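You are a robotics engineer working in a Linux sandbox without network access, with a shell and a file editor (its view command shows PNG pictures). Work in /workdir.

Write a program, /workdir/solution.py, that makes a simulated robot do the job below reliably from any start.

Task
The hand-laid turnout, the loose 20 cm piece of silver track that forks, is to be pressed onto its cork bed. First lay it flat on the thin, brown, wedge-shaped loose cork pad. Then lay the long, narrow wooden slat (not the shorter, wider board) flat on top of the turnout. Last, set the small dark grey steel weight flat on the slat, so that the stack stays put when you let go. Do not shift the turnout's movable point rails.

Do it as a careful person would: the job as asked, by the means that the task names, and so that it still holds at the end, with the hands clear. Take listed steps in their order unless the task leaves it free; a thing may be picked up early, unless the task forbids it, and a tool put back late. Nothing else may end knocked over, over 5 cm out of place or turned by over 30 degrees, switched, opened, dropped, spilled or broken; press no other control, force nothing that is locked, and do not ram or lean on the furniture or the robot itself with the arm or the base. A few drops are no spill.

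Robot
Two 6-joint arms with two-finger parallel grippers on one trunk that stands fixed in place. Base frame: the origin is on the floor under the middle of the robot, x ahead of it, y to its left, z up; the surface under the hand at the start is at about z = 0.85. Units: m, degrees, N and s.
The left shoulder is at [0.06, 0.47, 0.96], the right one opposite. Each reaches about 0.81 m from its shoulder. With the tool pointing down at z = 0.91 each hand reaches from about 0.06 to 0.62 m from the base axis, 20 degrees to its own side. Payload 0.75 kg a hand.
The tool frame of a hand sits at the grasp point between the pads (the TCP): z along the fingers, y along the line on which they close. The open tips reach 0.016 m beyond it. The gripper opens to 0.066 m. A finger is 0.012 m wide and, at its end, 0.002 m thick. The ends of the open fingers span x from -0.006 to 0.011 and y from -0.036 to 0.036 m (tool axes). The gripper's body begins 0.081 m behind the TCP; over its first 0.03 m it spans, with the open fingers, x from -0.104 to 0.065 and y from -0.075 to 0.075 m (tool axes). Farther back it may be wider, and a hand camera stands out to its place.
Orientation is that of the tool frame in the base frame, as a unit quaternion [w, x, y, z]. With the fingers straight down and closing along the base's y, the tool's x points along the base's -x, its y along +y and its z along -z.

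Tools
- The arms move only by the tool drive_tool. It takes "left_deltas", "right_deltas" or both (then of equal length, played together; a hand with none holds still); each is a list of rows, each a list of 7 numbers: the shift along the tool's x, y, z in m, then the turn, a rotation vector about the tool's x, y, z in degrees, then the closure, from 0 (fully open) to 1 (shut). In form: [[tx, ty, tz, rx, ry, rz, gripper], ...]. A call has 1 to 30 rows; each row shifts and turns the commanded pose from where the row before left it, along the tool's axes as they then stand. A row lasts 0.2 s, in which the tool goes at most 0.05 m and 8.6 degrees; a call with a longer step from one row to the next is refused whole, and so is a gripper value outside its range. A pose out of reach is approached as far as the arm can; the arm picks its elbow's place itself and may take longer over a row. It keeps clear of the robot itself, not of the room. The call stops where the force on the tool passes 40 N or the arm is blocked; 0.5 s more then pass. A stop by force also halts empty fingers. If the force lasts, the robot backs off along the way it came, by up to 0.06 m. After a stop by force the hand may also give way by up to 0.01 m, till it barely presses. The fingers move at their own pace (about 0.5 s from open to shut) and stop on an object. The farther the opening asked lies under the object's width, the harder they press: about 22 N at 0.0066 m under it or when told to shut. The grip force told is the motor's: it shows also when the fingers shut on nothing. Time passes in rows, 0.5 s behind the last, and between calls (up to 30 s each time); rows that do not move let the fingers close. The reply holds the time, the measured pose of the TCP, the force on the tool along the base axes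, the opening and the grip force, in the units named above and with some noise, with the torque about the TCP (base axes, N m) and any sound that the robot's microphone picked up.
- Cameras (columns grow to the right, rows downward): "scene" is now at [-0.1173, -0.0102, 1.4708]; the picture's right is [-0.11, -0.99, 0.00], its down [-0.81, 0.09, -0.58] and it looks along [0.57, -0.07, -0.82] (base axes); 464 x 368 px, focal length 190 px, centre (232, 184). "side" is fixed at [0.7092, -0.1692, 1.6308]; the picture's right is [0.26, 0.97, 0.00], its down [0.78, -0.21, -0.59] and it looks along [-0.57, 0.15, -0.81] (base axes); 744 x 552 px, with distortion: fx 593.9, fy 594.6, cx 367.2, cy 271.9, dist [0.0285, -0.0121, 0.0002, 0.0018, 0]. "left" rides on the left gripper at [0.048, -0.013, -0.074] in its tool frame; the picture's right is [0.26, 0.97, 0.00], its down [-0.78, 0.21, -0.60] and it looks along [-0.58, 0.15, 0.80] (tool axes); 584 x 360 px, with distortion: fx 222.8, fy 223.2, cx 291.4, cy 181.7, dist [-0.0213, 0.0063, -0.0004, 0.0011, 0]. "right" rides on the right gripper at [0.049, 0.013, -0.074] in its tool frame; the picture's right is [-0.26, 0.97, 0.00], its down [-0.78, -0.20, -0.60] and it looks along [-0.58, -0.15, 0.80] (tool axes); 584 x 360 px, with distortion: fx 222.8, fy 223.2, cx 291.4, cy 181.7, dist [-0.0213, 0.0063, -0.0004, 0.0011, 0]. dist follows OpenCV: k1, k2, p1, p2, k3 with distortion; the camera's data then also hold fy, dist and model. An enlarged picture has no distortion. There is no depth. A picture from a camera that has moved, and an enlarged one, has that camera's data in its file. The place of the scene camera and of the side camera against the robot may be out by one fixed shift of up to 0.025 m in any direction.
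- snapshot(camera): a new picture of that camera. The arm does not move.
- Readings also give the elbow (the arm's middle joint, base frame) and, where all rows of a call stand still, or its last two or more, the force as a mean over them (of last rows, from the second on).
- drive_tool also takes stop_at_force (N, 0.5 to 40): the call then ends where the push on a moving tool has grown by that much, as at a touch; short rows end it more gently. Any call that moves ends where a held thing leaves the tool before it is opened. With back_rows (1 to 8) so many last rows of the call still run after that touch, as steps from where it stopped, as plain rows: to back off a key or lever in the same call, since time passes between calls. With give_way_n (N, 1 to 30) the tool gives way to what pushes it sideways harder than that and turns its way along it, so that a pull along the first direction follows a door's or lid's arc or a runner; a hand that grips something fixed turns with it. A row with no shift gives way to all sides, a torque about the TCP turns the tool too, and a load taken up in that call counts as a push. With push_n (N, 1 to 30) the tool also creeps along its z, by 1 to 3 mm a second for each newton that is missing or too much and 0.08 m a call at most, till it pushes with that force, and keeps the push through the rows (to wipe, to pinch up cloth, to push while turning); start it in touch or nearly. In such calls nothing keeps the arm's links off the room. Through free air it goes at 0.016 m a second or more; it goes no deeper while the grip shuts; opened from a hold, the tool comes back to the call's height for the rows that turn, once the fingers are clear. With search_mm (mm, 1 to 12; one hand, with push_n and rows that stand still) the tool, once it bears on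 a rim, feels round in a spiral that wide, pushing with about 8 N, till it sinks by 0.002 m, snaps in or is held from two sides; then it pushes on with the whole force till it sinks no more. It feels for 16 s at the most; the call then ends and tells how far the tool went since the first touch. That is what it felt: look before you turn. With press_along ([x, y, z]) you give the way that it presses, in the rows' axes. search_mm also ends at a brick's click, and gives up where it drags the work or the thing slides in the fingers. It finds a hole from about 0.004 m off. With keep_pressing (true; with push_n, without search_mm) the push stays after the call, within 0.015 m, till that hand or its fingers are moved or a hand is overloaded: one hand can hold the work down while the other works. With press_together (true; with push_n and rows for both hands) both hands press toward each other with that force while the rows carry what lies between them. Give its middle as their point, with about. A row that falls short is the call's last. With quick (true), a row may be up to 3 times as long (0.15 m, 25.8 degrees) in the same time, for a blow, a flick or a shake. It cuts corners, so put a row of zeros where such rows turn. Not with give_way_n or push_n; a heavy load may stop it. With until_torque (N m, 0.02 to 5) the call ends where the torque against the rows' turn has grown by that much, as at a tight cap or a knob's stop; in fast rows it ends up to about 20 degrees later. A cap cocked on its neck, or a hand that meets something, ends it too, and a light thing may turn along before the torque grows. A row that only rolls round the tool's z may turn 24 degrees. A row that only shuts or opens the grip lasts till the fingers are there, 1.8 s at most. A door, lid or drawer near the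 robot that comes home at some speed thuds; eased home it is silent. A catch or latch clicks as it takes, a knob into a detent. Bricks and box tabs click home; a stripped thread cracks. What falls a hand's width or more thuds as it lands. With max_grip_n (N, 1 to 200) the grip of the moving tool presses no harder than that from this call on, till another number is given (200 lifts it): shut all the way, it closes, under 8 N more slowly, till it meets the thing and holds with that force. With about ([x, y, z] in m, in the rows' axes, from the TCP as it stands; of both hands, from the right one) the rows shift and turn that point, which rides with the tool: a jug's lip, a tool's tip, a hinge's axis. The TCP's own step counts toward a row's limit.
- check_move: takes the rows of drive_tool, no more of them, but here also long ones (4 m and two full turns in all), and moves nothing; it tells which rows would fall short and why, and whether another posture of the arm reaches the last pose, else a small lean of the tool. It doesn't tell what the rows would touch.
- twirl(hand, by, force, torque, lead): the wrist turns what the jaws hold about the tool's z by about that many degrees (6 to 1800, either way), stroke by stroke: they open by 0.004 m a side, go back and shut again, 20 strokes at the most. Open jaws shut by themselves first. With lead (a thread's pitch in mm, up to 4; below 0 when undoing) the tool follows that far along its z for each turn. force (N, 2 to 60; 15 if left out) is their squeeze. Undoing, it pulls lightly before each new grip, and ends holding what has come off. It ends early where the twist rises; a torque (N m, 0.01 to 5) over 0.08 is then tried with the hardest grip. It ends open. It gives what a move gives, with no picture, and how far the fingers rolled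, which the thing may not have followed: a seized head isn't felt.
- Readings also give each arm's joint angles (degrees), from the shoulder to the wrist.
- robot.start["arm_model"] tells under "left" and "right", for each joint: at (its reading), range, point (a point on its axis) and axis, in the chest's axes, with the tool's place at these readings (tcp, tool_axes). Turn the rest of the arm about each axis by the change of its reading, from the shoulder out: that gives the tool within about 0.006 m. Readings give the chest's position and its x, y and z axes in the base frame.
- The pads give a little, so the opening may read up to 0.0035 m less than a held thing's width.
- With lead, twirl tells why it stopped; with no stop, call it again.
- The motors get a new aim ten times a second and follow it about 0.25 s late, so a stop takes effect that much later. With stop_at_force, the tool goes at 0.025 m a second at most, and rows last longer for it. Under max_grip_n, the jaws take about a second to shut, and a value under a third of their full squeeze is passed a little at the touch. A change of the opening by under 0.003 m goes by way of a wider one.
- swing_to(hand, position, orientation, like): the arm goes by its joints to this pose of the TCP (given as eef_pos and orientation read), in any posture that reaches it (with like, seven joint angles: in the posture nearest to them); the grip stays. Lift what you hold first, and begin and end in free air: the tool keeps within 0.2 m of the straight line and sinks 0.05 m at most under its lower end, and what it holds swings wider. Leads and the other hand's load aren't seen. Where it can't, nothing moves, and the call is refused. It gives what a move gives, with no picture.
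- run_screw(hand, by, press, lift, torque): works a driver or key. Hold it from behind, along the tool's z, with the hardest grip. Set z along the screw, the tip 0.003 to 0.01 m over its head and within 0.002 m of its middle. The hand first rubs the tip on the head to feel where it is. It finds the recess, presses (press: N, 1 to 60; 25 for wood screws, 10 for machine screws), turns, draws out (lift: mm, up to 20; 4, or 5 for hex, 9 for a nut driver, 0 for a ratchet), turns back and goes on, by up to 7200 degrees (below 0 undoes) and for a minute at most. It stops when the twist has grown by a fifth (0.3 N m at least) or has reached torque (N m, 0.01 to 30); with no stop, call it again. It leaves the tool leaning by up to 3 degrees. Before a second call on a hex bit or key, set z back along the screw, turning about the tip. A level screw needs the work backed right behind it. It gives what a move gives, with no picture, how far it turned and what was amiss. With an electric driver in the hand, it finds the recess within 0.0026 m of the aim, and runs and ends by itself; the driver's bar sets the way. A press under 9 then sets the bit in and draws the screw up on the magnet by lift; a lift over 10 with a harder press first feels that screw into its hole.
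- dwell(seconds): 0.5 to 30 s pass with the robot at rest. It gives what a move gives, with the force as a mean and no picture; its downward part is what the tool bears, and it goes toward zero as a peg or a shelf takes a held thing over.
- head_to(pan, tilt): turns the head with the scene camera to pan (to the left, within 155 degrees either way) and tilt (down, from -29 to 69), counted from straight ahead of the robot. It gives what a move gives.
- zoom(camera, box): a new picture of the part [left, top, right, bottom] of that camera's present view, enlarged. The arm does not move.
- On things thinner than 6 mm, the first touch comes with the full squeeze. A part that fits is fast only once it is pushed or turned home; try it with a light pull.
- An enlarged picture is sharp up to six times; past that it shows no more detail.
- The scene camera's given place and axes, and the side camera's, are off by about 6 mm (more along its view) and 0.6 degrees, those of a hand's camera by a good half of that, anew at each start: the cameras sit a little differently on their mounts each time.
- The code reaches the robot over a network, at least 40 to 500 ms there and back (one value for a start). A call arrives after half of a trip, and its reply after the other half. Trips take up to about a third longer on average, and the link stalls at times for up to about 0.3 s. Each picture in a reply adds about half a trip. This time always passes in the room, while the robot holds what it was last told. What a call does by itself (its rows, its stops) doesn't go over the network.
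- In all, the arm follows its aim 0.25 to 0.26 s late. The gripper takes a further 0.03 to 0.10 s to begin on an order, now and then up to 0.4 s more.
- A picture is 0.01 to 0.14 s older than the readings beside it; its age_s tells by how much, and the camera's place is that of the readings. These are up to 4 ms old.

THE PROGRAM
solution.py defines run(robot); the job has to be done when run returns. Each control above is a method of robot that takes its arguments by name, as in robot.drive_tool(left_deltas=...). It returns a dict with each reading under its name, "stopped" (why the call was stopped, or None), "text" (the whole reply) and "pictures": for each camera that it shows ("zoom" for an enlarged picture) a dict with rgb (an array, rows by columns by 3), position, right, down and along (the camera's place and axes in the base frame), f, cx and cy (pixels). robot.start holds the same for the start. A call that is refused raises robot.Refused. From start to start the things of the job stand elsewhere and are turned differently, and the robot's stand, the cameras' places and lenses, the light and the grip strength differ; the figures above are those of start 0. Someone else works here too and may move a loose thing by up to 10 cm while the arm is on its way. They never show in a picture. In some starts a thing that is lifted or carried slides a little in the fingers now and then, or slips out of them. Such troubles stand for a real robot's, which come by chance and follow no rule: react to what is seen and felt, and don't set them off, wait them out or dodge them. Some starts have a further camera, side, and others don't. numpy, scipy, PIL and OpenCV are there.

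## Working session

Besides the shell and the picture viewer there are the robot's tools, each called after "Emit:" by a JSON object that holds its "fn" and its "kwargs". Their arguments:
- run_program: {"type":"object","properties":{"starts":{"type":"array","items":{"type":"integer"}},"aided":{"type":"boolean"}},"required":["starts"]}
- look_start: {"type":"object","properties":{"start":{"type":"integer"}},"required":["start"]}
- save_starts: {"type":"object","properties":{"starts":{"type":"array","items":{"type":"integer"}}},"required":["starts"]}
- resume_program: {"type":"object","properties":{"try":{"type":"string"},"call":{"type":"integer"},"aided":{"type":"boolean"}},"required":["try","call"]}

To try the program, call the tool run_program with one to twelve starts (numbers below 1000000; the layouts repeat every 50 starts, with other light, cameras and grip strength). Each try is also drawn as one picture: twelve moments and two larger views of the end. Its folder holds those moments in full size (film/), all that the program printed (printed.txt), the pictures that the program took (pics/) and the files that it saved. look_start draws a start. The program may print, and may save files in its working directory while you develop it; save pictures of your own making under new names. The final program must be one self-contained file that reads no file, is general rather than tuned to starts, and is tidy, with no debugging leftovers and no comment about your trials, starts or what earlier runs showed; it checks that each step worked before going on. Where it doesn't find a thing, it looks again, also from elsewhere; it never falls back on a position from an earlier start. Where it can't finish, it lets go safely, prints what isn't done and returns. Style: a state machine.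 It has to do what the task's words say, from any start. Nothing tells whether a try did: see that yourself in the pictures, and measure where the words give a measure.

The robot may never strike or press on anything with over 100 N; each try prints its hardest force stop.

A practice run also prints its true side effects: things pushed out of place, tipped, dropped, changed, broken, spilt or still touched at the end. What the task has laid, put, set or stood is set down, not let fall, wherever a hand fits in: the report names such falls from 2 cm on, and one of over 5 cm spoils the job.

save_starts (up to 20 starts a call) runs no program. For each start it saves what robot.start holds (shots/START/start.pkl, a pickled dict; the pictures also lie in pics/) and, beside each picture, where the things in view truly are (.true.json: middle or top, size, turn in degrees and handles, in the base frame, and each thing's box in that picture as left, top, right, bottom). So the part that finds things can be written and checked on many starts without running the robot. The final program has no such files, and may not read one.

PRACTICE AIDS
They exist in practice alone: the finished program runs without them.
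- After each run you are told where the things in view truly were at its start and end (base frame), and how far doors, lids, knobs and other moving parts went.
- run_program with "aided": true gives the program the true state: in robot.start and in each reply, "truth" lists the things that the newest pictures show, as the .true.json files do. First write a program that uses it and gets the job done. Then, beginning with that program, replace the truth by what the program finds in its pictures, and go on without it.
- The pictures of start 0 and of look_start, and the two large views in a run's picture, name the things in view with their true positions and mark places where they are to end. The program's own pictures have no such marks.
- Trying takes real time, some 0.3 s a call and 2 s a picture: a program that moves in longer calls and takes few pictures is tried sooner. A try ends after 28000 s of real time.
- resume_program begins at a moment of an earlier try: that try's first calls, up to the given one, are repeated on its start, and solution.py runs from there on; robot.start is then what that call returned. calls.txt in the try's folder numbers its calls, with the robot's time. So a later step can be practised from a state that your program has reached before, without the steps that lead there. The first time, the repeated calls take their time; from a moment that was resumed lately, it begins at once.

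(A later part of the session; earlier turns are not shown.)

Emit:
{"fn": "run_program", "kwargs": {"starts": [1400,1403,1408,1412,1416,1419,1422,1431,1435,1440,1446,1449]}}

```text
start 1400: the program ran to its end; ended at 245 s after 175 calls; force stops 0; side effects: none; picture: runs/074_start1400/film.png
truly, at the start (base frame, m): hand-laid turnout middle [0.309, -0.06, 0.851], turned -90.0 degrees; cork turnout pad middle [0.403, -0.261, 0.851], turned -115.0 degrees; wooden slat middle [0.411, 0.111, 0.852], turned -118.0 degrees; steel gluing weight middle [0.227, 0.066, 0.86], turned -136.0 degrees; point blades middle [0.276, -0.052, 0.852], turned to 0.0 degrees (shut 0.0, open 1.0); throw bar middle [0.223, -0.049, 0.851], slid to 0.0 (shut 0.0, open 0.002); glue spreader middle [0.56, 0.08, 0.852], turned -90.0 degrees; scrap of sandpaper middle [0.57, 0.026, 0.852]; sanding block middle [0.485, 0.275, 0.865], turned -86.0 degrees; basswood tie board middle [0.472, -0.38, 0.851], turned -90.0 degrees; needle file middle [0.579, -0.089, 0.851], turned -55.0 degrees; track cleaning block middle [0.565, 0.28, 0.859], turned -82.0 degrees; nippers handle middle [0.674, 0.12, 0.857], turned to -0.0 degrees (shut 0.0, open 56.0); white styrene chip middle [0.662, -0.053, 0.851], turned -90.0 degrees; yellow foam shim middle [0.671, -0.041, 0.851], turned -90.0 degrees; art brush middle [0.34, -0.535, 0.855], turned -2.0 degrees
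truly, at the end (base frame, m): hand-laid turnout middle [0.392, -0.259, 0.854], turned 162.0 degrees; cork turnout pad middle [0.403, -0.262, 0.851], turned -115.0 degrees; wooden slat middle [0.4, -0.261, 0.858], turned -112.0 degrees; steel gluing weight middle [0.399, -0.258, 0.87], turned -112.0 degrees; art brush middle [0.34, -0.535, 0.855], turned -2.0 degrees; point blades middle [0.41, -0.23, 0.855], turned to 0.1 degrees (shut 0.0, open 1.0); tie stain jar lid middle [0.34, -0.61, 0.895], turned -90.0 degrees; basswood tie board middle [0.472, -0.38, 0.851], turned -90.0 degrees; sanding block middle [0.485, 0.275, 0.865], turned -86.0 degrees; pencil middle [0.465, 0.5, 0.854], turned -87.0 degrees; tie stain jar middle [0.34, -0.61, 0.874], turned -90.0 degrees; throw bar middle [0.43, -0.182, 0.854], slid to 0.0001 (shut 0.0, open 0.002); offcut of ties middle [0.515, 0.46, 0.851], turned -75.0 degrees; spool of solder middle [0.548, 0.38, 0.866], turned -90.0 degrees; offcut of ties middle [0.53, 0.495, 0.851], turned -35.0 degrees; teaspoon middle [0.24, -0.65, 0.857], turned -85.0 degrees
truly, parts that move: point blades turns from 0 (shut) to 1 (open) degrees: 0 at the start, 0 to 0.1 on the way, 0.1 at the end; throw bar slides from 0 (shut) to 2 (open) mm: 0 at the start, 0 to 0.1 on the way, 0.1 at the end; nippers handle turns from 0 (shut) to 56 (open) degrees: -0 at the start, -0 to -0 on the way, -0 at the end
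approach: the weight is not where it was
transport: right arm: stopped in row 10 (right hand): the held thing left the tool; the commanded pose is now the measured one
Done: turnout on the cork pad, slat on the turnout, weight on the slat.

start 1403: the program ran to its end; ended at 294 s after 223 calls; force stops 0; side effects: none; picture: runs/074_start1403/film.png
truly, at the start (base frame, m): hand-laid turnout middle [0.309, 0.04, 0.851], turned -90.0 degrees; cork turnout pad middle [0.302, -0.117, 0.851], turned 75.0 degrees; wooden slat middle [0.477, 0.077, 0.852], turned 104.0 degrees; steel gluing weight middle [0.215, 0.106, 0.86], turned 127.0 degrees; point blades middle [0.276, 0.048, 0.852], turned to 0.0 degrees (shut 0.0, open 1.0); throw bar middle [0.223, 0.052, 0.851], slid to 0.0 (shut 0.0, open 0.002); basswood tie board middle [0.472, -0.28, 0.851], turned -90.0 degrees; tie stub middle [0.535, 0.174, 0.851], turned -40.0 degrees; glue spreader middle [0.56, 0.18, 0.852], turned -90.0 degrees; dried glue flake middle [0.576, -0.016, 0.85], turned -90.0 degrees; scrap of sandpaper middle [0.57, 0.126, 0.852]; needle file middle [0.579, 0.012, 0.851], turned -55.0 degrees; sanding block middle [0.485, 0.375, 0.865], turned -86.0 degrees; art brush middle [0.34, -0.435, 0.855], turned -2.0 degrees; track cleaning block middle [0.565, 0.38, 0.859], turned -82.0 degrees; tie stain jar lid middle [0.34, -0.51, 0.895], turned -90.0 degrees
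truly, at the end (base frame, m): hand-laid turnout middle [0.311, -0.118, 0.854], turned -8.0 degrees; cork turnout pad middle [0.302, -0.117, 0.851], turned 75.0 degrees; wooden slat middle [0.304, -0.119, 0.858], turned 78.0 degrees; steel gluing weight middle [0.302, -0.121, 0.87], turned 79.0 degrees; tie stain jar lid middle [0.34, -0.51, 0.895], turned -90.0 degrees; art brush middle [0.34, -0.435, 0.855], turned -2.0 degrees; tie stain jar middle [0.34, -0.51, 0.874], turned -90.0 degrees; throw bar middle [0.288, -0.201, 0.854], slid to 0.0 (shut 0.0, open 0.002); teaspoon middle [0.24, -0.55, 0.857], turned -85.0 degrees; sanding block middle [0.485, 0.375, 0.865], turned -86.0 degrees; point blades middle [0.299, -0.149, 0.855], turned to 0.0 degrees (shut 0.0, open 1.0); tumbler middle [0.44, -0.55, 0.896], turned -90.0 degrees; basswood tie board middle [0.472, -0.28, 0.851], turned -90.0 degrees; paper cup middle [0.34, -0.64, 0.906], turned -90.0 degrees; sponge middle [0.54, -0.48, 0.866]; track cleaning block middle [0.565, 0.38, 0.859], turned -82.0 degrees
truly, parts that move: point blades turns from 0 (shut) to 1 (open) degrees: 0 at the start, 0 to 0 on the way, 0 at the end; throw bar slides from 0 (shut) to 2 (open) mm: 0 at the start, 0 to 0 on the way, 0 at the end; nippers handle turns from 0 (shut) to 56 (open) degrees: -0 at the start, -0 to -0 on the way, -0 at the end
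transport: left arm: stopped in row 7 (left hand): the held thing left the tool; the commanded pose is now the measured one
grasp: right arm: stopped in row 6 (right hand): the held thing left the tool; the commanded pose is now the measured one
Done: turnout on the cork pad, slat on the turnout, weight on the slat.

start 1408: the program ran to its end; ended at 375 s after 222 calls; force stops 0; side effects: none; picture: runs/074_start1408/film.png
truly, at the start (base frame, m): hand-laid turnout middle [0.359, 0.04, 0.851], turned -90.0 degrees; cork turnout pad middle [0.406, -0.148, 0.851], turned -92.0 degrees; wooden slat middle [0.414, 0.251, 0.852], turned 0.0 degrees; steel gluing weight middle [0.336, 0.131, 0.86], turned 21.0 degrees; point blades middle [0.326, 0.048, 0.852], turned to 0.0 degrees (shut 0.0, open 1.0); sanding block middle [0.535, 0.375, 0.865], turned -86.0 degrees; tie stub middle [0.585, 0.174, 0.851], turned -40.0 degrees; glue spreader middle [0.61, 0.18, 0.852], turned -90.0 degrees; dried glue flake middle [0.626, -0.016, 0.85], turned -90.0 degrees; needle file middle [0.629, 0.011, 0.851], turned -55.0 degrees; scrap of sandpaper middle [0.62, 0.126, 0.852]; basswood tie board middle [0.522, -0.28, 0.851], turned -90.0 degrees; track cleaning block middle [0.615, 0.38, 0.859], turned -82.0 degrees; spool of solder middle [0.598, 0.48, 0.866], turned -90.0 degrees; nippers handle middle [0.724, 0.22, 0.857], turned to -0.0 degrees (shut 0.0, open 56.0); white styrene chip middle [0.712, 0.047, 0.851], turned -90.0 degrees
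truly, at the end (base frame, m): hand-laid turnout middle [0.394, -0.152, 0.854], turned -174.0 degrees; cork turnout pad middle [0.405, -0.152, 0.851], turned -91.0 degrees; wooden slat middle [0.401, -0.148, 0.858], turned -88.0 degrees; steel gluing weight middle [0.399, -0.147, 0.87], turned -88.0 degrees; tie stain jar lid middle [0.39, -0.51, 0.895], turned -90.0 degrees; art brush middle [0.39, -0.435, 0.855], turned -2.0 degrees; tie stain jar middle [0.39, -0.51, 0.874], turned -90.0 degrees; teaspoon middle [0.29, -0.55, 0.857], turned -85.0 degrees; paper cup middle [0.39, -0.64, 0.906], turned -90.0 degrees; sanding block middle [0.535, 0.375, 0.865], turned -86.0 degrees; tumbler middle [0.49, -0.55, 0.896], turned -90.0 degrees; basswood tie board middle [0.522, -0.28, 0.851], turned -90.0 degrees; point blades middle [0.399, -0.118, 0.855], turned to -0.0 degrees (shut 0.0, open 1.0); throw bar middle [0.396, -0.066, 0.854], slid to -0.0 (shut 0.0, open 0.002); sponge middle [0.59, -0.48, 0.866]; pencil middle [0.515, 0.6, 0.854], turned -87.0 degrees
truly, parts that move: point blades turns from 0 (shut) to 1 (open) degrees: 0 at the start, 0 to 0 on the way, -0 at the end; nippers handle turns from 0 (shut) to 56 (open) degrees: -0 at the start, -0 to -0 on the way, -0 at the end; throw bar slides from 0 (shut) to 2 (open) mm: 0 at the start, 0 to 0 on the way, -0 at the end
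Not done as asked: the point rails have been shifted.

start 1412: the program ran to its end; ended at 367 s after 216 calls; force stops 0; side effects: none; picture: runs/074_start1412/film.png
truly, at the start (base frame, m): hand-laid turnout middle [0.309, -0.06, 0.851], turned -90.0 degrees; cork turnout pad middle [0.248, -0.216, 0.851], turned 82.0 degrees; wooden slat middle [0.398, 0.151, 0.852], turned -171.0 degrees; steel gluing weight middle [0.357, 0.083, 0.86], turned -30.0 degrees; point blades middle [0.276, -0.052, 0.852], turned to 0.0 degrees (shut 0.0, open 1.0); throw bar middle [0.223, -0.049, 0.851], slid to 0.0 (shut 0.0, open 0.002); tie stub middle [0.535, 0.074, 0.851], turned -40.0 degrees; glue spreader middle [0.56, 0.08, 0.852], turned -90.0 degrees; scrap of sandpaper middle [0.57, 0.026, 0.852]; sanding block middle [0.485, 0.275, 0.865], turned -86.0 degrees; needle file middle [0.579, -0.089, 0.851], turned -55.0 degrees; track cleaning block middle [0.565, 0.28, 0.859], turned -82.0 degrees; basswood tie board middle [0.472, -0.38, 0.851], turned -90.0 degrees; nippers handle middle [0.674, 0.12, 0.857], turned to -0.0 degrees (shut 0.0, open 56.0); white styrene chip middle [0.662, -0.053, 0.851], turned -90.0 degrees; yellow foam shim middle [0.671, -0.041, 0.851], turned -90.0 degrees
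truly, at the end (base frame, m): hand-laid turnout middle [0.259, -0.211, 0.854], turned -1.0 degrees; cork turnout pad middle [0.248, -0.216, 0.851], turned 82.0 degrees; wooden slat middle [0.251, -0.208, 0.858], turned 87.0 degrees; steel gluing weight middle [0.25, -0.209, 0.87], turned -94.0 degrees; throw bar middle [0.246, -0.297, 0.854], slid to 0.0 (shut 0.0, open 0.002); point blades middle [0.25, -0.244, 0.855], turned to 0.0 degrees (shut 0.0, open 1.0); art brush middle [0.34, -0.535, 0.855], turned -2.0 degrees; tie stain jar lid middle [0.34, -0.61, 0.895], turned -90.0 degrees; basswood tie board middle [0.472, -0.38, 0.851], turned -90.0 degrees; sanding block middle [0.485, 0.275, 0.865], turned -86.0 degrees; tie stain jar middle [0.34, -0.61, 0.874], turned -90.0 degrees; pencil middle [0.465, 0.5, 0.854], turned -87.0 degrees; spool of solder middle [0.548, 0.38, 0.866], turned -90.0 degrees; teaspoon middle [0.24, -0.65, 0.857], turned -85.0 degrees; tumbler middle [0.44, -0.65, 0.896], turned -90.0 degrees; track cleaning block middle [0.565, 0.28, 0.859], turned -82.0 degrees
truly, parts that move: point blades turns from 0 (shut) to 1 (open) degrees: 0 at the start, 0 to 0 on the way, 0 at the end; throw bar slides from 0 (shut) to 2 (open) mm: 0 at the start, 0 to 0 on the way, 0 at the end; nippers handle turns from 0 (shut) to 56 (open) degrees: -0 at the start, -0 to -0 on the way, -0 at the end
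transport: left arm: stopped in row 10 (left hand): the held thing left the tool; the commanded pose is now the measured one
transport: left arm: stopped in row 8 (left hand): the held thing left the tool; the commanded pose is now the measured one
transport: right arm: stopped in row 10 (right hand): the held thing left the tool; the commanded pose is now the measured one
Done: turnout on the cork pad, slat on the turnout, weight on the slat.

start 1416: the program ran to its end; ended at 303 s after 203 calls; force stops 0; side effects: none; picture: runs/074_start1416/film.png
truly, at the start (base frame, m): hand-laid turnout middle [0.409, 0.04, 0.851], turned -90.0 degrees; cork turnout pad middle [0.366, -0.172, 0.851], turned 40.0 degrees; wooden slat middle [0.462, 0.261, 0.852], turned -163.0 degrees; steel gluing weight middle [0.486, 0.162, 0.86], turned -79.0 degrees; point blades middle [0.376, 0.048, 0.852], turned to 0.0 degrees (shut 0.0, open 1.0); throw bar middle [0.323, 0.052, 0.851], slid to 0.0 (shut 0.0, open 0.002); basswood tie board middle [0.572, -0.28, 0.851], turned -90.0 degrees; dried glue flake middle [0.676, -0.016, 0.85], turned -90.0 degrees; needle file middle [0.679, 0.012, 0.851], turned -55.0 degrees; scrap of sandpaper middle [0.67, 0.126, 0.852]; tie stub middle [0.635, 0.174, 0.851], turned -40.0 degrees; art brush middle [0.44, -0.435, 0.855], turned -2.0 degrees; sanding block middle [0.585, 0.375, 0.865], turned -86.0 degrees; glue spreader middle [0.66, 0.18, 0.852], turned -90.0 degrees
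truly, at the end (base frame, m): hand-laid turnout middle [0.375, -0.179, 0.854], turned -43.0 degrees; cork turnout pad middle [0.366, -0.172, 0.851], turned 40.0 degrees; wooden slat middle [0.37, -0.175, 0.858], turned 44.0 degrees; steel gluing weight middle [0.37, -0.176, 0.87], turned -136.0 degrees; throw bar middle [0.308, -0.233, 0.854], slid to 0.0 (shut 0.0, open 0.002); tie stain jar lid middle [0.44, -0.51, 0.895], turned -90.0 degrees; point blades middle [0.346, -0.197, 0.855], turned to 0.0 degrees (shut 0.0, open 1.0); art brush middle [0.44, -0.435, 0.855], turned -2.0 degrees; tie stain jar middle [0.44, -0.51, 0.874], turned -90.0 degrees; teaspoon middle [0.34, -0.55, 0.857], turned -85.0 degrees; paper cup middle [0.44, -0.64, 0.906], turned -90.0 degrees; tumbler middle [0.54, -0.55, 0.896], turned -90.0 degrees; basswood tie board middle [0.572, -0.28, 0.851], turned -90.0 degrees; sanding block middle [0.585, 0.375, 0.865], turned -86.0 degrees
truly, parts that move: point blades turns from 0 (shut) to 1 (open) degrees: 0 at the start, 0 to 0 on the way, 0 at the end; throw bar slides from 0 (shut) to 2 (open) mm: 0 at the start, 0 to 0 on the way, 0 at the end; nippers handle turns from 0 (shut) to 56 (open) degrees: -0 at the start, -0 to -0 on the way, -0 at the end
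Done: turnout on the cork pad, slat on the turnout, weight on the slat.

start 1419: the program ran to its end; ended at 281 s after 193 calls; force stops 0; side effects: none; picture: runs/074_start1419/film.png
truly, at the start (base frame, m): hand-laid turnout middle [0.309, -0.06, 0.851], turned -90.0 degrees; cork turnout pad middle [0.404, -0.184, 0.851], turned -81.0 degrees; wooden slat middle [0.411, 0.137, 0.852], turned 180.0 degrees; steel gluing weight middle [0.419, 0.041, 0.86], turned 174.0 degrees; point blades middle [0.276, -0.052, 0.852], turned to 0.0 degrees (shut 0.0, open 1.0); throw bar middle [0.223, -0.048, 0.851], slid to 0.0 (shut 0.0, open 0.002); tie stub middle [0.535, 0.074, 0.851], turned -40.0 degrees; glue spreader middle [0.56, 0.08, 0.852], turned -90.0 degrees; sanding block middle [0.485, 0.275, 0.865], turned -86.0 degrees; scrap of sandpaper middle [0.57, 0.026, 0.852]; track cleaning block middle [0.565, 0.28, 0.859], turned -82.0 degrees; needle file middle [0.579, -0.088, 0.851], turned -55.0 degrees; basswood tie board middle [0.472, -0.38, 0.851], turned -90.0 degrees; nippers handle middle [0.674, 0.12, 0.857], turned to -0.0 degrees (shut 0.0, open 56.0); yellow foam shim middle [0.671, -0.041, 0.851], turned -90.0 degrees; spool of solder middle [0.548, 0.38, 0.866], turned -90.0 degrees
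truly, at the end (base frame, m): hand-laid turnout middle [0.391, -0.186, 0.854], turned -164.0 degrees; cork turnout pad middle [0.404, -0.184, 0.851], turned -81.0 degrees; wooden slat middle [0.397, -0.182, 0.858], turned 103.0 degrees; steel gluing weight middle [0.396, -0.186, 0.87], turned 103.0 degrees; art brush middle [0.34, -0.535, 0.855], turned -2.0 degrees; tie stain jar lid middle [0.34, -0.61, 0.895], turned -90.0 degrees; basswood tie board middle [0.472, -0.38, 0.851], turned -90.0 degrees; sanding block middle [0.485, 0.275, 0.865], turned -86.0 degrees; tie stain jar middle [0.34, -0.61, 0.874], turned -90.0 degrees; pencil middle [0.465, 0.5, 0.854], turned -87.0 degrees; point blades middle [0.39, -0.152, 0.855], turned to 0.0 degrees (shut 0.0, open 1.0); spool of solder middle [0.548, 0.38, 0.866], turned -90.0 degrees; throw bar middle [0.378, -0.101, 0.854], slid to 0.0 (shut 0.0, open 0.002); teaspoon middle [0.24, -0.65, 0.857], turned -85.0 degrees; tumbler middle [0.44, -0.65, 0.896], turned -90.0 degrees; track cleaning block middle [0.565, 0.28, 0.859], turned -82.0 degrees
truly, parts that move: point blades turns from 0 (shut) to 1 (open) degrees: 0 at the start, 0 to 0 on the way, 0 at the end; throw bar slides from 0 (shut) to 2 (open) mm: 0 at the start, 0 to 0 on the way, 0 at the end; nippers handle turns from 0 (shut) to 56 (open) degrees: -0 at the start, -0 to -0 on the way, -0 at the end
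approach: the slat is not where it was
Done: turnout on the cork pad, slat on the turnout, weight on the slat.

start 1422: the program ran to its end; ended at 202 s after 105 calls; force stops 0; side effects: none; picture: runs/074_start1422/film.png
truly, at the start (base frame, m): hand-laid turnout middle [0.309, 0.04, 0.851], turned -90.0 degrees; cork turnout pad middle [0.27, -0.063, 0.851], turned -134.0 degrees; wooden slat middle [0.352, 0.28, 0.852], turned 81.0 degrees; steel gluing weight middle [0.386, 0.107, 0.86], turned -16.0 degrees; point blades middle [0.276, 0.048, 0.852], turned to 0.0 degrees (shut 0.0, open 1.0); throw bar middle [0.223, 0.052, 0.851], slid to 0.0 (shut 0.0, open 0.002); sanding block middle [0.485, 0.375, 0.865], turned -86.0 degrees; needle file middle [0.579, 0.012, 0.851], turned -55.0 degrees; track cleaning block middle [0.565, 0.38, 0.859], turned -82.0 degrees; scrap of sandpaper middle [0.57, 0.126, 0.852]; spool of solder middle [0.548, 0.48, 0.866], turned -90.0 degrees; glue spreader middle [0.56, 0.18, 0.852], turned -90.0 degrees; basswood tie board middle [0.472, -0.28, 0.851], turned -90.0 degrees; white styrene chip middle [0.662, 0.047, 0.851], turned -90.0 degrees; pencil middle [0.465, 0.6, 0.854], turned -87.0 degrees; black plastic chip middle [0.677, 0.002, 0.851], turned -90.0 degrees
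truly, at the end (base frame, m): hand-laid turnout middle [0.26, -0.057, 0.854], turned 143.0 degrees; cork turnout pad middle [0.27, -0.063, 0.851], turned -134.0 degrees; wooden slat middle [0.264, -0.06, 0.858], turned 50.0 degrees; steel gluing weight middle [0.263, -0.064, 0.87], turned -130.0 degrees; tie stain jar lid middle [0.34, -0.51, 0.895], turned -90.0 degrees; art brush middle [0.34, -0.435, 0.855], turned -2.0 degrees; tie stain jar middle [0.34, -0.51, 0.874], turned -90.0 degrees; teaspoon middle [0.24, -0.55, 0.857], turned -85.0 degrees; sanding block middle [0.485, 0.375, 0.865], turned -86.0 degrees; tumbler middle [0.44, -0.55, 0.896], turned -90.0 degrees; basswood tie board middle [0.472, -0.28, 0.851], turned -90.0 degrees; paper cup middle [0.34, -0.64, 0.906], turned -90.0 degrees; sponge middle [0.54, -0.48, 0.866]; track cleaning block middle [0.565, 0.38, 0.859], turned -82.0 degrees; spool of solder middle [0.548, 0.48, 0.866], turned -90.0 degrees; pencil middle [0.465, 0.6, 0.854], turned -87.0 degrees
truly, parts that move: point blades turns from 0 (shut) to 1 (open) degrees: 0 at the start, 0 to 0 on the way, 0 at the end; throw bar slides from 0 (shut) to 2 (open) mm: 0 at the start, 0 to 0 on the way, 0 at the end; nippers handle turns from 0 (shut) to 56 (open) degrees: -0 at the start, -0 to -0 on the way, -0 at the end
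Done: turnout on the cork pad, slat on the turnout, weight on the slat.

start 1431: the program ran to its end; ended at 282 s after 177 calls; force stops 0; side effects: none; picture: runs/074_start1431/film.png
truly, at the start (base frame, m): hand-laid turnout middle [0.359, 0.04, 0.851], turned -90.0 degrees; cork turnout pad middle [0.46, -0.151, 0.851], turned -39.0 degrees; wooden slat middle [0.364, 0.158, 0.852], turned -176.0 degrees; steel gluing weight middle [0.348, 0.228, 0.86], turned -99.0 degrees; point blades middle [0.326, 0.048, 0.852], turned to 0.0 degrees (shut 0.0, open 1.0); throw bar middle [0.273, 0.052, 0.851], slid to 0.0 (shut 0.0, open 0.002); tie stub middle [0.585, 0.174, 0.851], turned -40.0 degrees; sanding block middle [0.535, 0.375, 0.865], turned -86.0 degrees; glue spreader middle [0.61, 0.18, 0.852], turned -90.0 degrees; scrap of sandpaper middle [0.62, 0.126, 0.852]; basswood tie board middle [0.522, -0.28, 0.851], turned -90.0 degrees; needle file middle [0.629, 0.012, 0.851], turned -55.0 degrees; track cleaning block middle [0.615, 0.38, 0.859], turned -82.0 degrees; art brush middle [0.39, -0.435, 0.855], turned -2.0 degrees
truly, at the end (base frame, m): hand-laid turnout middle [0.454, -0.16, 0.854], turned -121.0 degrees; cork turnout pad middle [0.46, -0.151, 0.851], turned -39.0 degrees; wooden slat middle [0.456, -0.154, 0.858], turned 146.0 degrees; steel gluing weight middle [0.456, -0.155, 0.87], turned 146.0 degrees; tie stain jar lid middle [0.39, -0.51, 0.895], turned -90.0 degrees; art brush middle [0.39, -0.435, 0.855], turned -2.0 degrees; tie stain jar middle [0.39, -0.51, 0.874], turned -90.0 degrees; teaspoon middle [0.29, -0.55, 0.857], turned -85.0 degrees; paper cup middle [0.39, -0.64, 0.906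], turned -90.0 degrees; sanding block middle [0.535, 0.375, 0.865], turned -86.0 degrees; tumbler middle [0.49, -0.55, 0.896], turned -90.0 degrees; basswood tie board middle [0.522, -0.28, 0.851], turned -90.0 degrees; point blades middle [0.43, -0.136, 0.855], turned to 0.0 degrees (shut 0.0, open 1.0); throw bar middle [0.386, -0.107, 0.854], slid to 0.0001 (shut 0.0, open 0.002); sponge middle [0.59, -0.48, 0.866]; pencil middle [0.515, 0.6, 0.854], turned -87.0 degrees
truly, parts that move: point blades turns from 0 (shut) to 1 (open) degrees: 0 at the start, 0 to 0 on the way, 0 at the end; throw bar slides from 0 (shut) to 2 (open) mm: 0 at the start, 0 to 0.1 on the way, 0.1 at the end; nippers handle turns from 0 (shut) to 56 (open) degrees: -0 at the start, -0 to -0 on the way, -0 at the end
approach: the turnout is not where it was
Done: turnout on the cork pad, slat on the turnout, weight on the slat.

start 1435: the program ran to its end; ended at 232 s after 170 calls; force stops 0; side effects: none; picture: runs/074_start1435/film.png
truly, at the start (base frame, m): hand-laid turnout middle [0.359, -0.01, 0.851], turned -90.0 degrees; cork turnout pad middle [0.432, -0.163, 0.851], turned 133.0 degrees; wooden slat middle [0.407, 0.208, 0.852], turned 113.0 degrees; steel gluing weight middle [0.318, 0.131, 0.86], turned 115.0 degrees; throw bar middle [0.273, 0.002, 0.851], slid to 0.0 (shut 0.0, open 0.002); point blades middle [0.326, -0.002, 0.852], turned to 0.0 degrees (shut 0.0, open 1.0); sanding block middle [0.535, 0.325, 0.865], turned -86.0 degrees; glue spreader middle [0.61, 0.13, 0.852], turned -90.0 degrees; scrap of sandpaper middle [0.62, 0.076, 0.852]; track cleaning block middle [0.615, 0.33, 0.859], turned -82.0 degrees;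 basswood tie board middle [0.522, -0.33, 0.851], turned -90.0 degrees; needle file middle [0.629, -0.038, 0.851], turned -55.0 degrees; spool of solder middle [0.598, 0.43, 0.866], turned -90.0 degrees
truly, at the end (base frame, m): hand-laid turnout middle [0.439, -0.156, 0.854], turned 50.0 degrees; cork turnout pad middle [0.432, -0.163, 0.851], turned 133.0 degrees; wooden slat middle [0.436, -0.161, 0.858], turned 138.0 degrees; steel gluing weight middle [0.436, -0.163, 0.87], turned 137.0 degrees; tie stain jar lid middle [0.39, -0.56, 0.895], turned -90.0 degrees; art brush middle [0.39, -0.485, 0.855], turned -2.0 degrees; tie stain jar middle [0.39, -0.56, 0.874], turned -90.0 degrees; teaspoon middle [0.29, -0.6, 0.857], turned -85.0 degrees; basswood tie board middle [0.522, -0.33, 0.851], turned -90.0 degrees; sanding block middle [0.535, 0.325, 0.865], turned -86.0 degrees; point blades middle [0.459, -0.183, 0.855], turned to 0.0 degrees (shut 0.0, open 1.0); throw bar middle [0.498, -0.219, 0.854], slid to 0.0 (shut 0.0, open 0.002); tumbler middle [0.49, -0.6, 0.896], turned -90.0 degrees; pencil middle [0.515, 0.55, 0.854], turned -87.0 degrees; paper cup middle [0.39, -0.69, 0.906], turned -90.0 degrees; spool of solder middle [0.598, 0.43, 0.866], turned -90.0 degrees
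truly, parts that move: throw bar slides from 0 (shut) to 2 (open) mm: 0 at the start, 0 to 0 on the way, 0 at the end; point blades turns from 0 (shut) to 1 (open) degrees: 0 at the start, 0 to 0 on the way, 0 at the end; nippers handle turns from 0 (shut) to 56 (open) degrees: -0 at the start, -0 to -0 on the way, -0 at the end
Done: turnout on the cork pad, slat on the turnout, weight on the slat.

start 1440: the program ran to its end; ended at 317 s after 210 calls; force stops 0; side effects: none; picture: runs/074_start1440/film.png
truly, at the start (base frame, m): hand-laid turnout middle [0.359, 0.04, 0.851], turned -90.0 degrees; cork turnout pad middle [0.33, -0.148, 0.851], turned 68.0 degrees; wooden slat middle [0.432, 0.272, 0.852], turned 69.0 degrees; steel gluing weight middle [0.364, 0.107, 0.86], turned -43.0 degrees; throw bar middle [0.273, 0.052, 0.851], slid to 0.0 (shut 0.0, open 0.002); point blades middle [0.326, 0.048, 0.852], turned to 0.0 degrees (shut 0.0, open 1.0); sanding block middle [0.535, 0.375, 0.865], turned -86.0 degrees; glue spreader middle [0.61, 0.18, 0.852], turned -90.0 degrees; scrap of sandpaper middle [0.62, 0.126, 0.852]; track cleaning block middle [0.615, 0.38, 0.859], turned -82.0 degrees; needle file middle [0.629, 0.012, 0.851], turned -55.0 degrees; spool of solder middle [0.598, 0.48, 0.866], turned -90.0 degrees; basswood tie board middle [0.522, -0.28, 0.851], turned -90.0 degrees; nippers handle middle [0.724, 0.22, 0.857], turned to -0.0 degrees (shut 0.0, open 56.0); offcut of ties middle [0.565, 0.56, 0.851], turned -75.0 degrees; yellow foam shim middle [0.721, 0.059, 0.851], turned -90.0 degrees
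truly, at the end (base frame, m): hand-laid turnout middle [0.34, -0.149, 0.854], turned -15.0 degrees; cork turnout pad middle [0.33, -0.148, 0.851], turned 68.0 degrees; wooden slat middle [0.334, -0.149, 0.858], turned 72.0 degrees; steel gluing weight middle [0.333, -0.15, 0.87], turned -108.0 degrees; tie stain jar lid middle [0.39, -0.51, 0.895], turned -90.0 degrees; throw bar middle [0.307, -0.229, 0.854], slid to 0.0 (shut 0.0, open 0.002); art brush middle [0.39, -0.435, 0.855], turned -2.0 degrees; tie stain jar middle [0.39, -0.51, 0.874], turned -90.0 degrees; point blades middle [0.324, -0.179, 0.855], turned to 0.0 degrees (shut 0.0, open 1.0); teaspoon middle [0.29, -0.55, 0.857], turned -85.0 degrees; paper cup middle [0.39, -0.64, 0.906], turned -90.0 degrees; tumbler middle [0.49, -0.55, 0.896], turned -90.0 degrees; sanding block middle [0.535, 0.375, 0.865], turned -86.0 degrees; basswood tie board middle [0.522, -0.28, 0.851], turned -90.0 degrees; sponge middle [0.59, -0.48, 0.866]; pencil middle [0.515, 0.6, 0.854], turned -87.0 degrees
truly, parts that move: throw bar slides from 0 (shut) to 2 (open) mm: 0 at the start, 0 to 0 on the way, 0 at the end; point blades turns from 0 (shut) to 1 (open) degrees: 0 at the start, 0 to 0 on the way, 0 at the end; nippers handle turns from 0 (shut) to 56 (open) degrees: -0 at the start, -0 to -0 on the way, -0 at the end
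Done: turnout on the cork pad, slat on the turnout, weight on the slat.

start 1446: the program ran to its end; ended at 380 s after 274 calls; force stops 0; side effects: none; picture: runs/074_start1446/film.png
truly, at the start (base frame, m): hand-laid turnout middle [0.409, -0.01, 0.851], turned -90.0 degrees; cork turnout pad middle [0.488, -0.095, 0.851], turned 151.0 degrees; wooden slat middle [0.589, 0.053, 0.852], turned 86.0 degrees; steel gluing weight middle [0.447, 0.111, 0.86], turned 25.0 degrees; throw bar middle [0.323, 0.001, 0.851], slid to 0.0 (shut 0.0, open 0.002); point blades middle [0.376, -0.002, 0.852], turned to 0.0 degrees (shut 0.0, open 1.0); sanding block middle [0.585, 0.325, 0.865], turned -86.0 degrees; tie stub middle [0.635, 0.124, 0.851], turned -40.0 degrees; glue spreader middle [0.66, 0.13, 0.852], turned -90.0 degrees; basswood tie board middle [0.572, -0.33, 0.851], turned -90.0 degrees
truly, at the end (base frame, m): hand-laid turnout middle [0.486, -0.08, 0.854], turned 66.0 degrees; cork turnout pad middle [0.488, -0.096, 0.851], turned 151.0 degrees; wooden slat middle [0.483, -0.087, 0.858], turned -28.0 degrees; steel gluing weight middle [0.481, -0.086, 0.87], turned -27.0 degrees; tie stain jar lid middle [0.44, -0.56, 0.895], turned -90.0 degrees; art brush middle [0.44, -0.485, 0.855], turned -2.0 degrees; tie stain jar middle [0.44, -0.56, 0.874], turned -90.0 degrees; teaspoon middle [0.34, -0.6, 0.857], turned -85.0 degrees; basswood tie board middle [0.572, -0.33, 0.851], turned -90.0 degrees; sanding block middle [0.585, 0.325, 0.865], turned -86.0 degrees; paper cup middle [0.44, -0.69, 0.906], turned -90.0 degrees; tumbler middle [0.54, -0.6, 0.896], turned -90.0 degrees; pencil middle [0.565, 0.55,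 0.854], turned -87.0 degrees; point blades middle [0.513, -0.101, 0.855], turned to 0.0 degrees (shut 0.0, open 1.0)
truly, parts that move: throw bar slides from 0 (shut) to 2 (open) mm: 0 at the start, 0 to 0 on the way, 0 at the end; point blades turns from 0 (shut) to 1 (open) degrees: 0 at the start, 0 to 0 on the way, 0 at the end; nippers handle turns from 0 (shut) to 56 (open) degrees: -0 at the start, -0 to -0 on the way, -0 at the end
approach: OpenCV(4.12.0) /io/opencv/modules/imgproc/src/resize.cpp:4208: error: (-215:Assertion failed) !ssize.empty() in function 'resize'

approach: OpenCV(4.12.0) /io/opencv/modules/imgproc/src/resize.cpp:4208: error: (-215:Assertion failed) !ssize.empty() in function 'resize'

transport: right arm: stopped in row 9 (right hand): the held thing left the tool; the commanded pose is now the measured one
grasp: right arm: stopped in row 6 (right hand): the held thing left the tool; the commanded pose is now the measured one
Done: turnout on the cork pad, slat on the turnout, weight on the slat.

start 1449: the program ran to its end; ended at 276 s after 180 calls; force stops 0; side effects: none; picture: runs/074_start1449/film.png
truly, at the start (base frame, m): hand-laid turnout middle [0.309, -0.01, 0.851], turned -90.0 degrees; cork turnout pad middle [0.276, -0.209, 0.851], turned 41.0 degrees; wooden slat middle [0.308, 0.224, 0.852], turned -41.0 degrees; steel gluing weight middle [0.347, 0.084, 0.86], turned 36.0 degrees; point blades middle [0.276, -0.002, 0.852], turned to 0.0 degrees (shut 0.0, open 1.0); throw bar middle [0.223, 0.001, 0.851], slid to 0.0 (shut 0.0, open 0.002); dried glue flake middle [0.576, -0.066, 0.85], turned -90.0 degrees; needle file middle [0.579, -0.039, 0.851], turned -55.0 degrees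; sanding block middle [0.485, 0.325, 0.865], turned -86.0 degrees; basswood tie board middle [0.472, -0.33, 0.851], turned -90.0 degrees; glue spreader middle [0.56, 0.13, 0.852], turned -90.0 degrees; scrap of sandpaper middle [0.57, 0.076, 0.852]; track cleaning block middle [0.565, 0.33, 0.859], turned -82.0 degrees; black plastic chip middle [0.677, -0.048, 0.851], turned -90.0 degrees; yellow foam shim middle [0.671, 0.009, 0.851], turned -90.0 degrees; spool of solder middle [0.548, 0.43, 0.866], turned -90.0 degrees
truly, at the end (base frame, m): hand-laid turnout middle [0.283, -0.216, 0.854], turned -43.0 degrees; cork turnout pad middle [0.276, -0.209, 0.851], turned 41.0 degrees; wooden slat middle [0.277, -0.212, 0.858], turned -135.0 degrees; steel gluing weight middle [0.276, -0.212, 0.87], turned 44.0 degrees; throw bar middle [0.217, -0.271, 0.854], slid to 0.0 (shut 0.0, open 0.002); point blades middle [0.254, -0.235, 0.855], turned to 0.0 degrees (shut 0.0, open 1.0); art brush middle [0.34, -0.485, 0.855], turned -2.0 degrees; tie stain jar lid middle [0.34, -0.56, 0.895], turned -90.0 degrees; tie stain jar middle [0.34, -0.56, 0.874], turned -90.0 degrees; basswood tie board middle [0.472, -0.33, 0.851], turned -90.0 degrees; sanding block middle [0.485, 0.325, 0.865], turned -86.0 degrees; teaspoon middle [0.24, -0.6, 0.857], turned -85.0 degrees; tumbler middle [0.44, -0.6, 0.896], turned -90.0 degrees; pencil middle [0.465, 0.55, 0.854], turned -87.0 degrees; paper cup middle [0.34, -0.69, 0.906], turned -90.0 degrees; spool of solder middle [0.548, 0.43, 0.866], turned -90.0 degrees
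truly, parts that move: point blades turns from 0 (shut) to 1 (open) degrees: 0 at the start, 0 to 0 on the way, 0 at the end; throw bar slides from 0 (shut) to 2 (open) mm: 0 at the start, 0 to 0 on the way, 0 at the end; nippers handle turns from 0 (shut) to 56 (open) degrees: -0 at the start, -0 to -0 on the way, -0 at the end
Done: turnout on the cork pad, slat on the turnout, weight on the slat.
```

```bash
cd /workdir; ls runs/074_start1408/pics | grep -v json | tr '\n' ' '; echo; grep -n zoom runs/074_start1408/calls.txt | cut -c1-150; ls runs/074_start1446/ ; cut -c1-110 runs/074_start1446/calls.txt | head -150
```

```text
000_left.png 000_right.png 000_scene.png 000_side.png 005_scene.png 006_zoom.png 007_zoom.png 008_zoom.png 010_zoom.png 011_zoom.png 014_left.png 016_left.png 029_left.png 033_left.png 044_zoom.png 045_zoom.png 046_zoom.png 049_right.png 051_right.png 078_right.png 081_right.png 084_right.png 100_zoom.png 101_zoom.png 102_zoom.png 105_left.png 107_left.png 124_left.png 128_left.png 143_zoom.png 144_zoom.png 145_zoom.png 147_right.png 150_right.png 169_right.png 171_right.png 174_right.png 187_zoom.png 188_zoom.png 190_left.png 192_left.png 211_left.png 214_left.png 223_zoom.png 224_zoom.png 226_right.png 229_right.png 243_right.png 245_right.png 248_right.png 259_zoom.png 260_zoom.png 
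5:5 6.1 s zoom
6:6 6.6 s zoom
7:7 15.0 s zoom
8:8 15.5 s zoom
9:9 17.3 s zoom
35:35 59.2 s zoom
36:36 59.7 s zoom
37:37 61.4 s zoom
80:80 132.6 s zoom
81:81 133.2 s zoom
82:82 134.8 s zoom
116:116 193.0 s zoom
117:117 193.5 s zoom
118:118 195.3 s zoom
155:155 253.1 s zoom
156:156 253.6 s zoom
188:188 305.2 s zoom
189:189 305.7 s zoom
221:221 373.6 s zoom
222:222 374.2 s zoom
calls.txt
film
film.png
pics
printed.txt
solution.py
1 1.5 s swing_to
2 3.0 s swing_to
3 4.2 s head_to
4 4.2 s snapshot
5 4.3 s zoom
6 4.4 s zoom
7 12.7 s zoom
8 12.8 s zoom
9 14.0 s zoom
10 17.1 s drive_tool
11 17.1 s snapshot
12 19.6 s drive_tool
13 19.7 s snapshot
14 21.1 s drive_tool
15 22.4 s drive_tool
16 23.3 s drive_tool
17 24.8 s drive_tool
18 25.8 s drive_tool
19 27.0 s drive_tool
20 28.2 s drive_tool
21 29.5 s drive_tool
22 31.5 s drive_tool
23 33.0 s drive_tool
24 34.8 s drive_tool
25 34.8 s snapshot
26 40.9 s drive_tool
27 41.0 s snapshot
28 43.1 s drive_tool
29 44.3 s drive_tool
30 44.4 s snapshot
31 45.8 s drive_tool
32 46.8 s drive_tool
33 47.7 s drive_tool
34 48.7 s drive_tool
35 51.1 s drive_tool
36 53.6 s swing_to
37 53.7 s zoom
38 53.8 s zoom
39 55.2 s zoom
40 59.6 s drive_tool
41 59.7 s snapshot
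42 62.0 s drive_tool
43 62.1 s snapshot
44 62.9 s drive_tool
45 65.5 s drive_tool
46 67.6 s swing_to
47 67.7 s zoom
48 67.8 s zoom
49 69.0 s zoom
50 73.3 s drive_tool
51 73.3 s snapshot
52 75.7 s drive_tool
53 75.7 s snapshot
54 76.6 s drive_tool
55 79.0 s drive_tool
56 81.0 s swing_to
57 81.1 s zoom
58 81.2 s zoom
59 82.5 s zoom
60 86.8 s drive_tool
61 86.8 s snapshot
62 89.2 s drive_tool
63 89.2 s snapshot
64 90.5 s drive_tool
65 91.5 s drive_tool
66 92.7 s drive_tool
67 93.8 s drive_tool
68 95.0 s drive_tool
69 96.4 s drive_tool
70 97.4 s drive_tool
71 98.7 s drive_tool
72 99.7 s drive_tool
73 100.9 s drive_tool
74 102.1 s drive_tool
75 103.4 s drive_tool
76 104.6 s drive_tool
77 105.9 s drive_tool
78 107.2 s drive_tool
79 108.5 s drive_tool
80 112.5 s drive_tool
81 113.3 s drive_tool
82 115.5 s drive_tool
83 117.5 s swing_to
84 117.5 s zoom
85 117.6 s zoom
86 118.8 s zoom
87 122.9 s drive_tool
88 123.0 s snapshot
89 125.4 s drive_tool
90 125.5 s snapshot
91 126.6 s drive_tool
92 127.8 s drive_tool
93 129.0 s drive_tool
94 130.0 s drive_tool
95 131.2 s drive_tool
96 132.2 s drive_tool
97 133.2 s drive_tool
98 134.4 s drive_tool
99 135.7 s drive_tool
100 137.3 s drive_tool
101 138.6 s drive_tool
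102 139.9 s drive_tool
103 141.2 s drive_tool
104 145.2 s drive_tool
105 146.0 s drive_tool
106 148.2 s drive_tool
107 150.1 s swing_to
108 150.1 s zoom
109 150.2 s zoom
110 151.6 s zoom
111 156.0 s drive_tool
112 156.1 s snapshot
113 158.6 s drive_tool
114 158.7 s snapshot
115 160.1 s drive_tool
116 161.3 s drive_tool
117 162.4 s drive_tool
118 163.7 s drive_tool
119 164.7 s drive_tool
120 166.0 s drive_tool
121 168.2 s drive_tool
122 169.5 s drive_tool
123 171.2 s drive_tool
124 171.3 s snapshot
125 174.9 s drive_tool
126 176.5 s drive_tool
127 176.6 s snapshot
128 178.2 s drive_tool
129 179.4 s drive_tool
130 180.5 s drive_tool
131 181.8 s drive_tool
132 182.8 s drive_tool
133 184.9 s drive_tool
134 186.7 s swing_to
135 186.7 s zoom
136 186.8 s zoom
137 188.1 s zoom
138 191.7 s drive_tool
139 191.8 s snapshot
140 194.3 s drive_tool
141 194.3 s snapshot
142 195.6 s drive_tool
143 196.8 s drive_tool
144 197.9 s drive_tool
145 198.7 s drive_tool
146 199.7 s drive_tool
147 200.5 s drive_tool
148 202.4 s drive_tool
149 203.2 s drive_tool
150 205.0 s drive_tool
```

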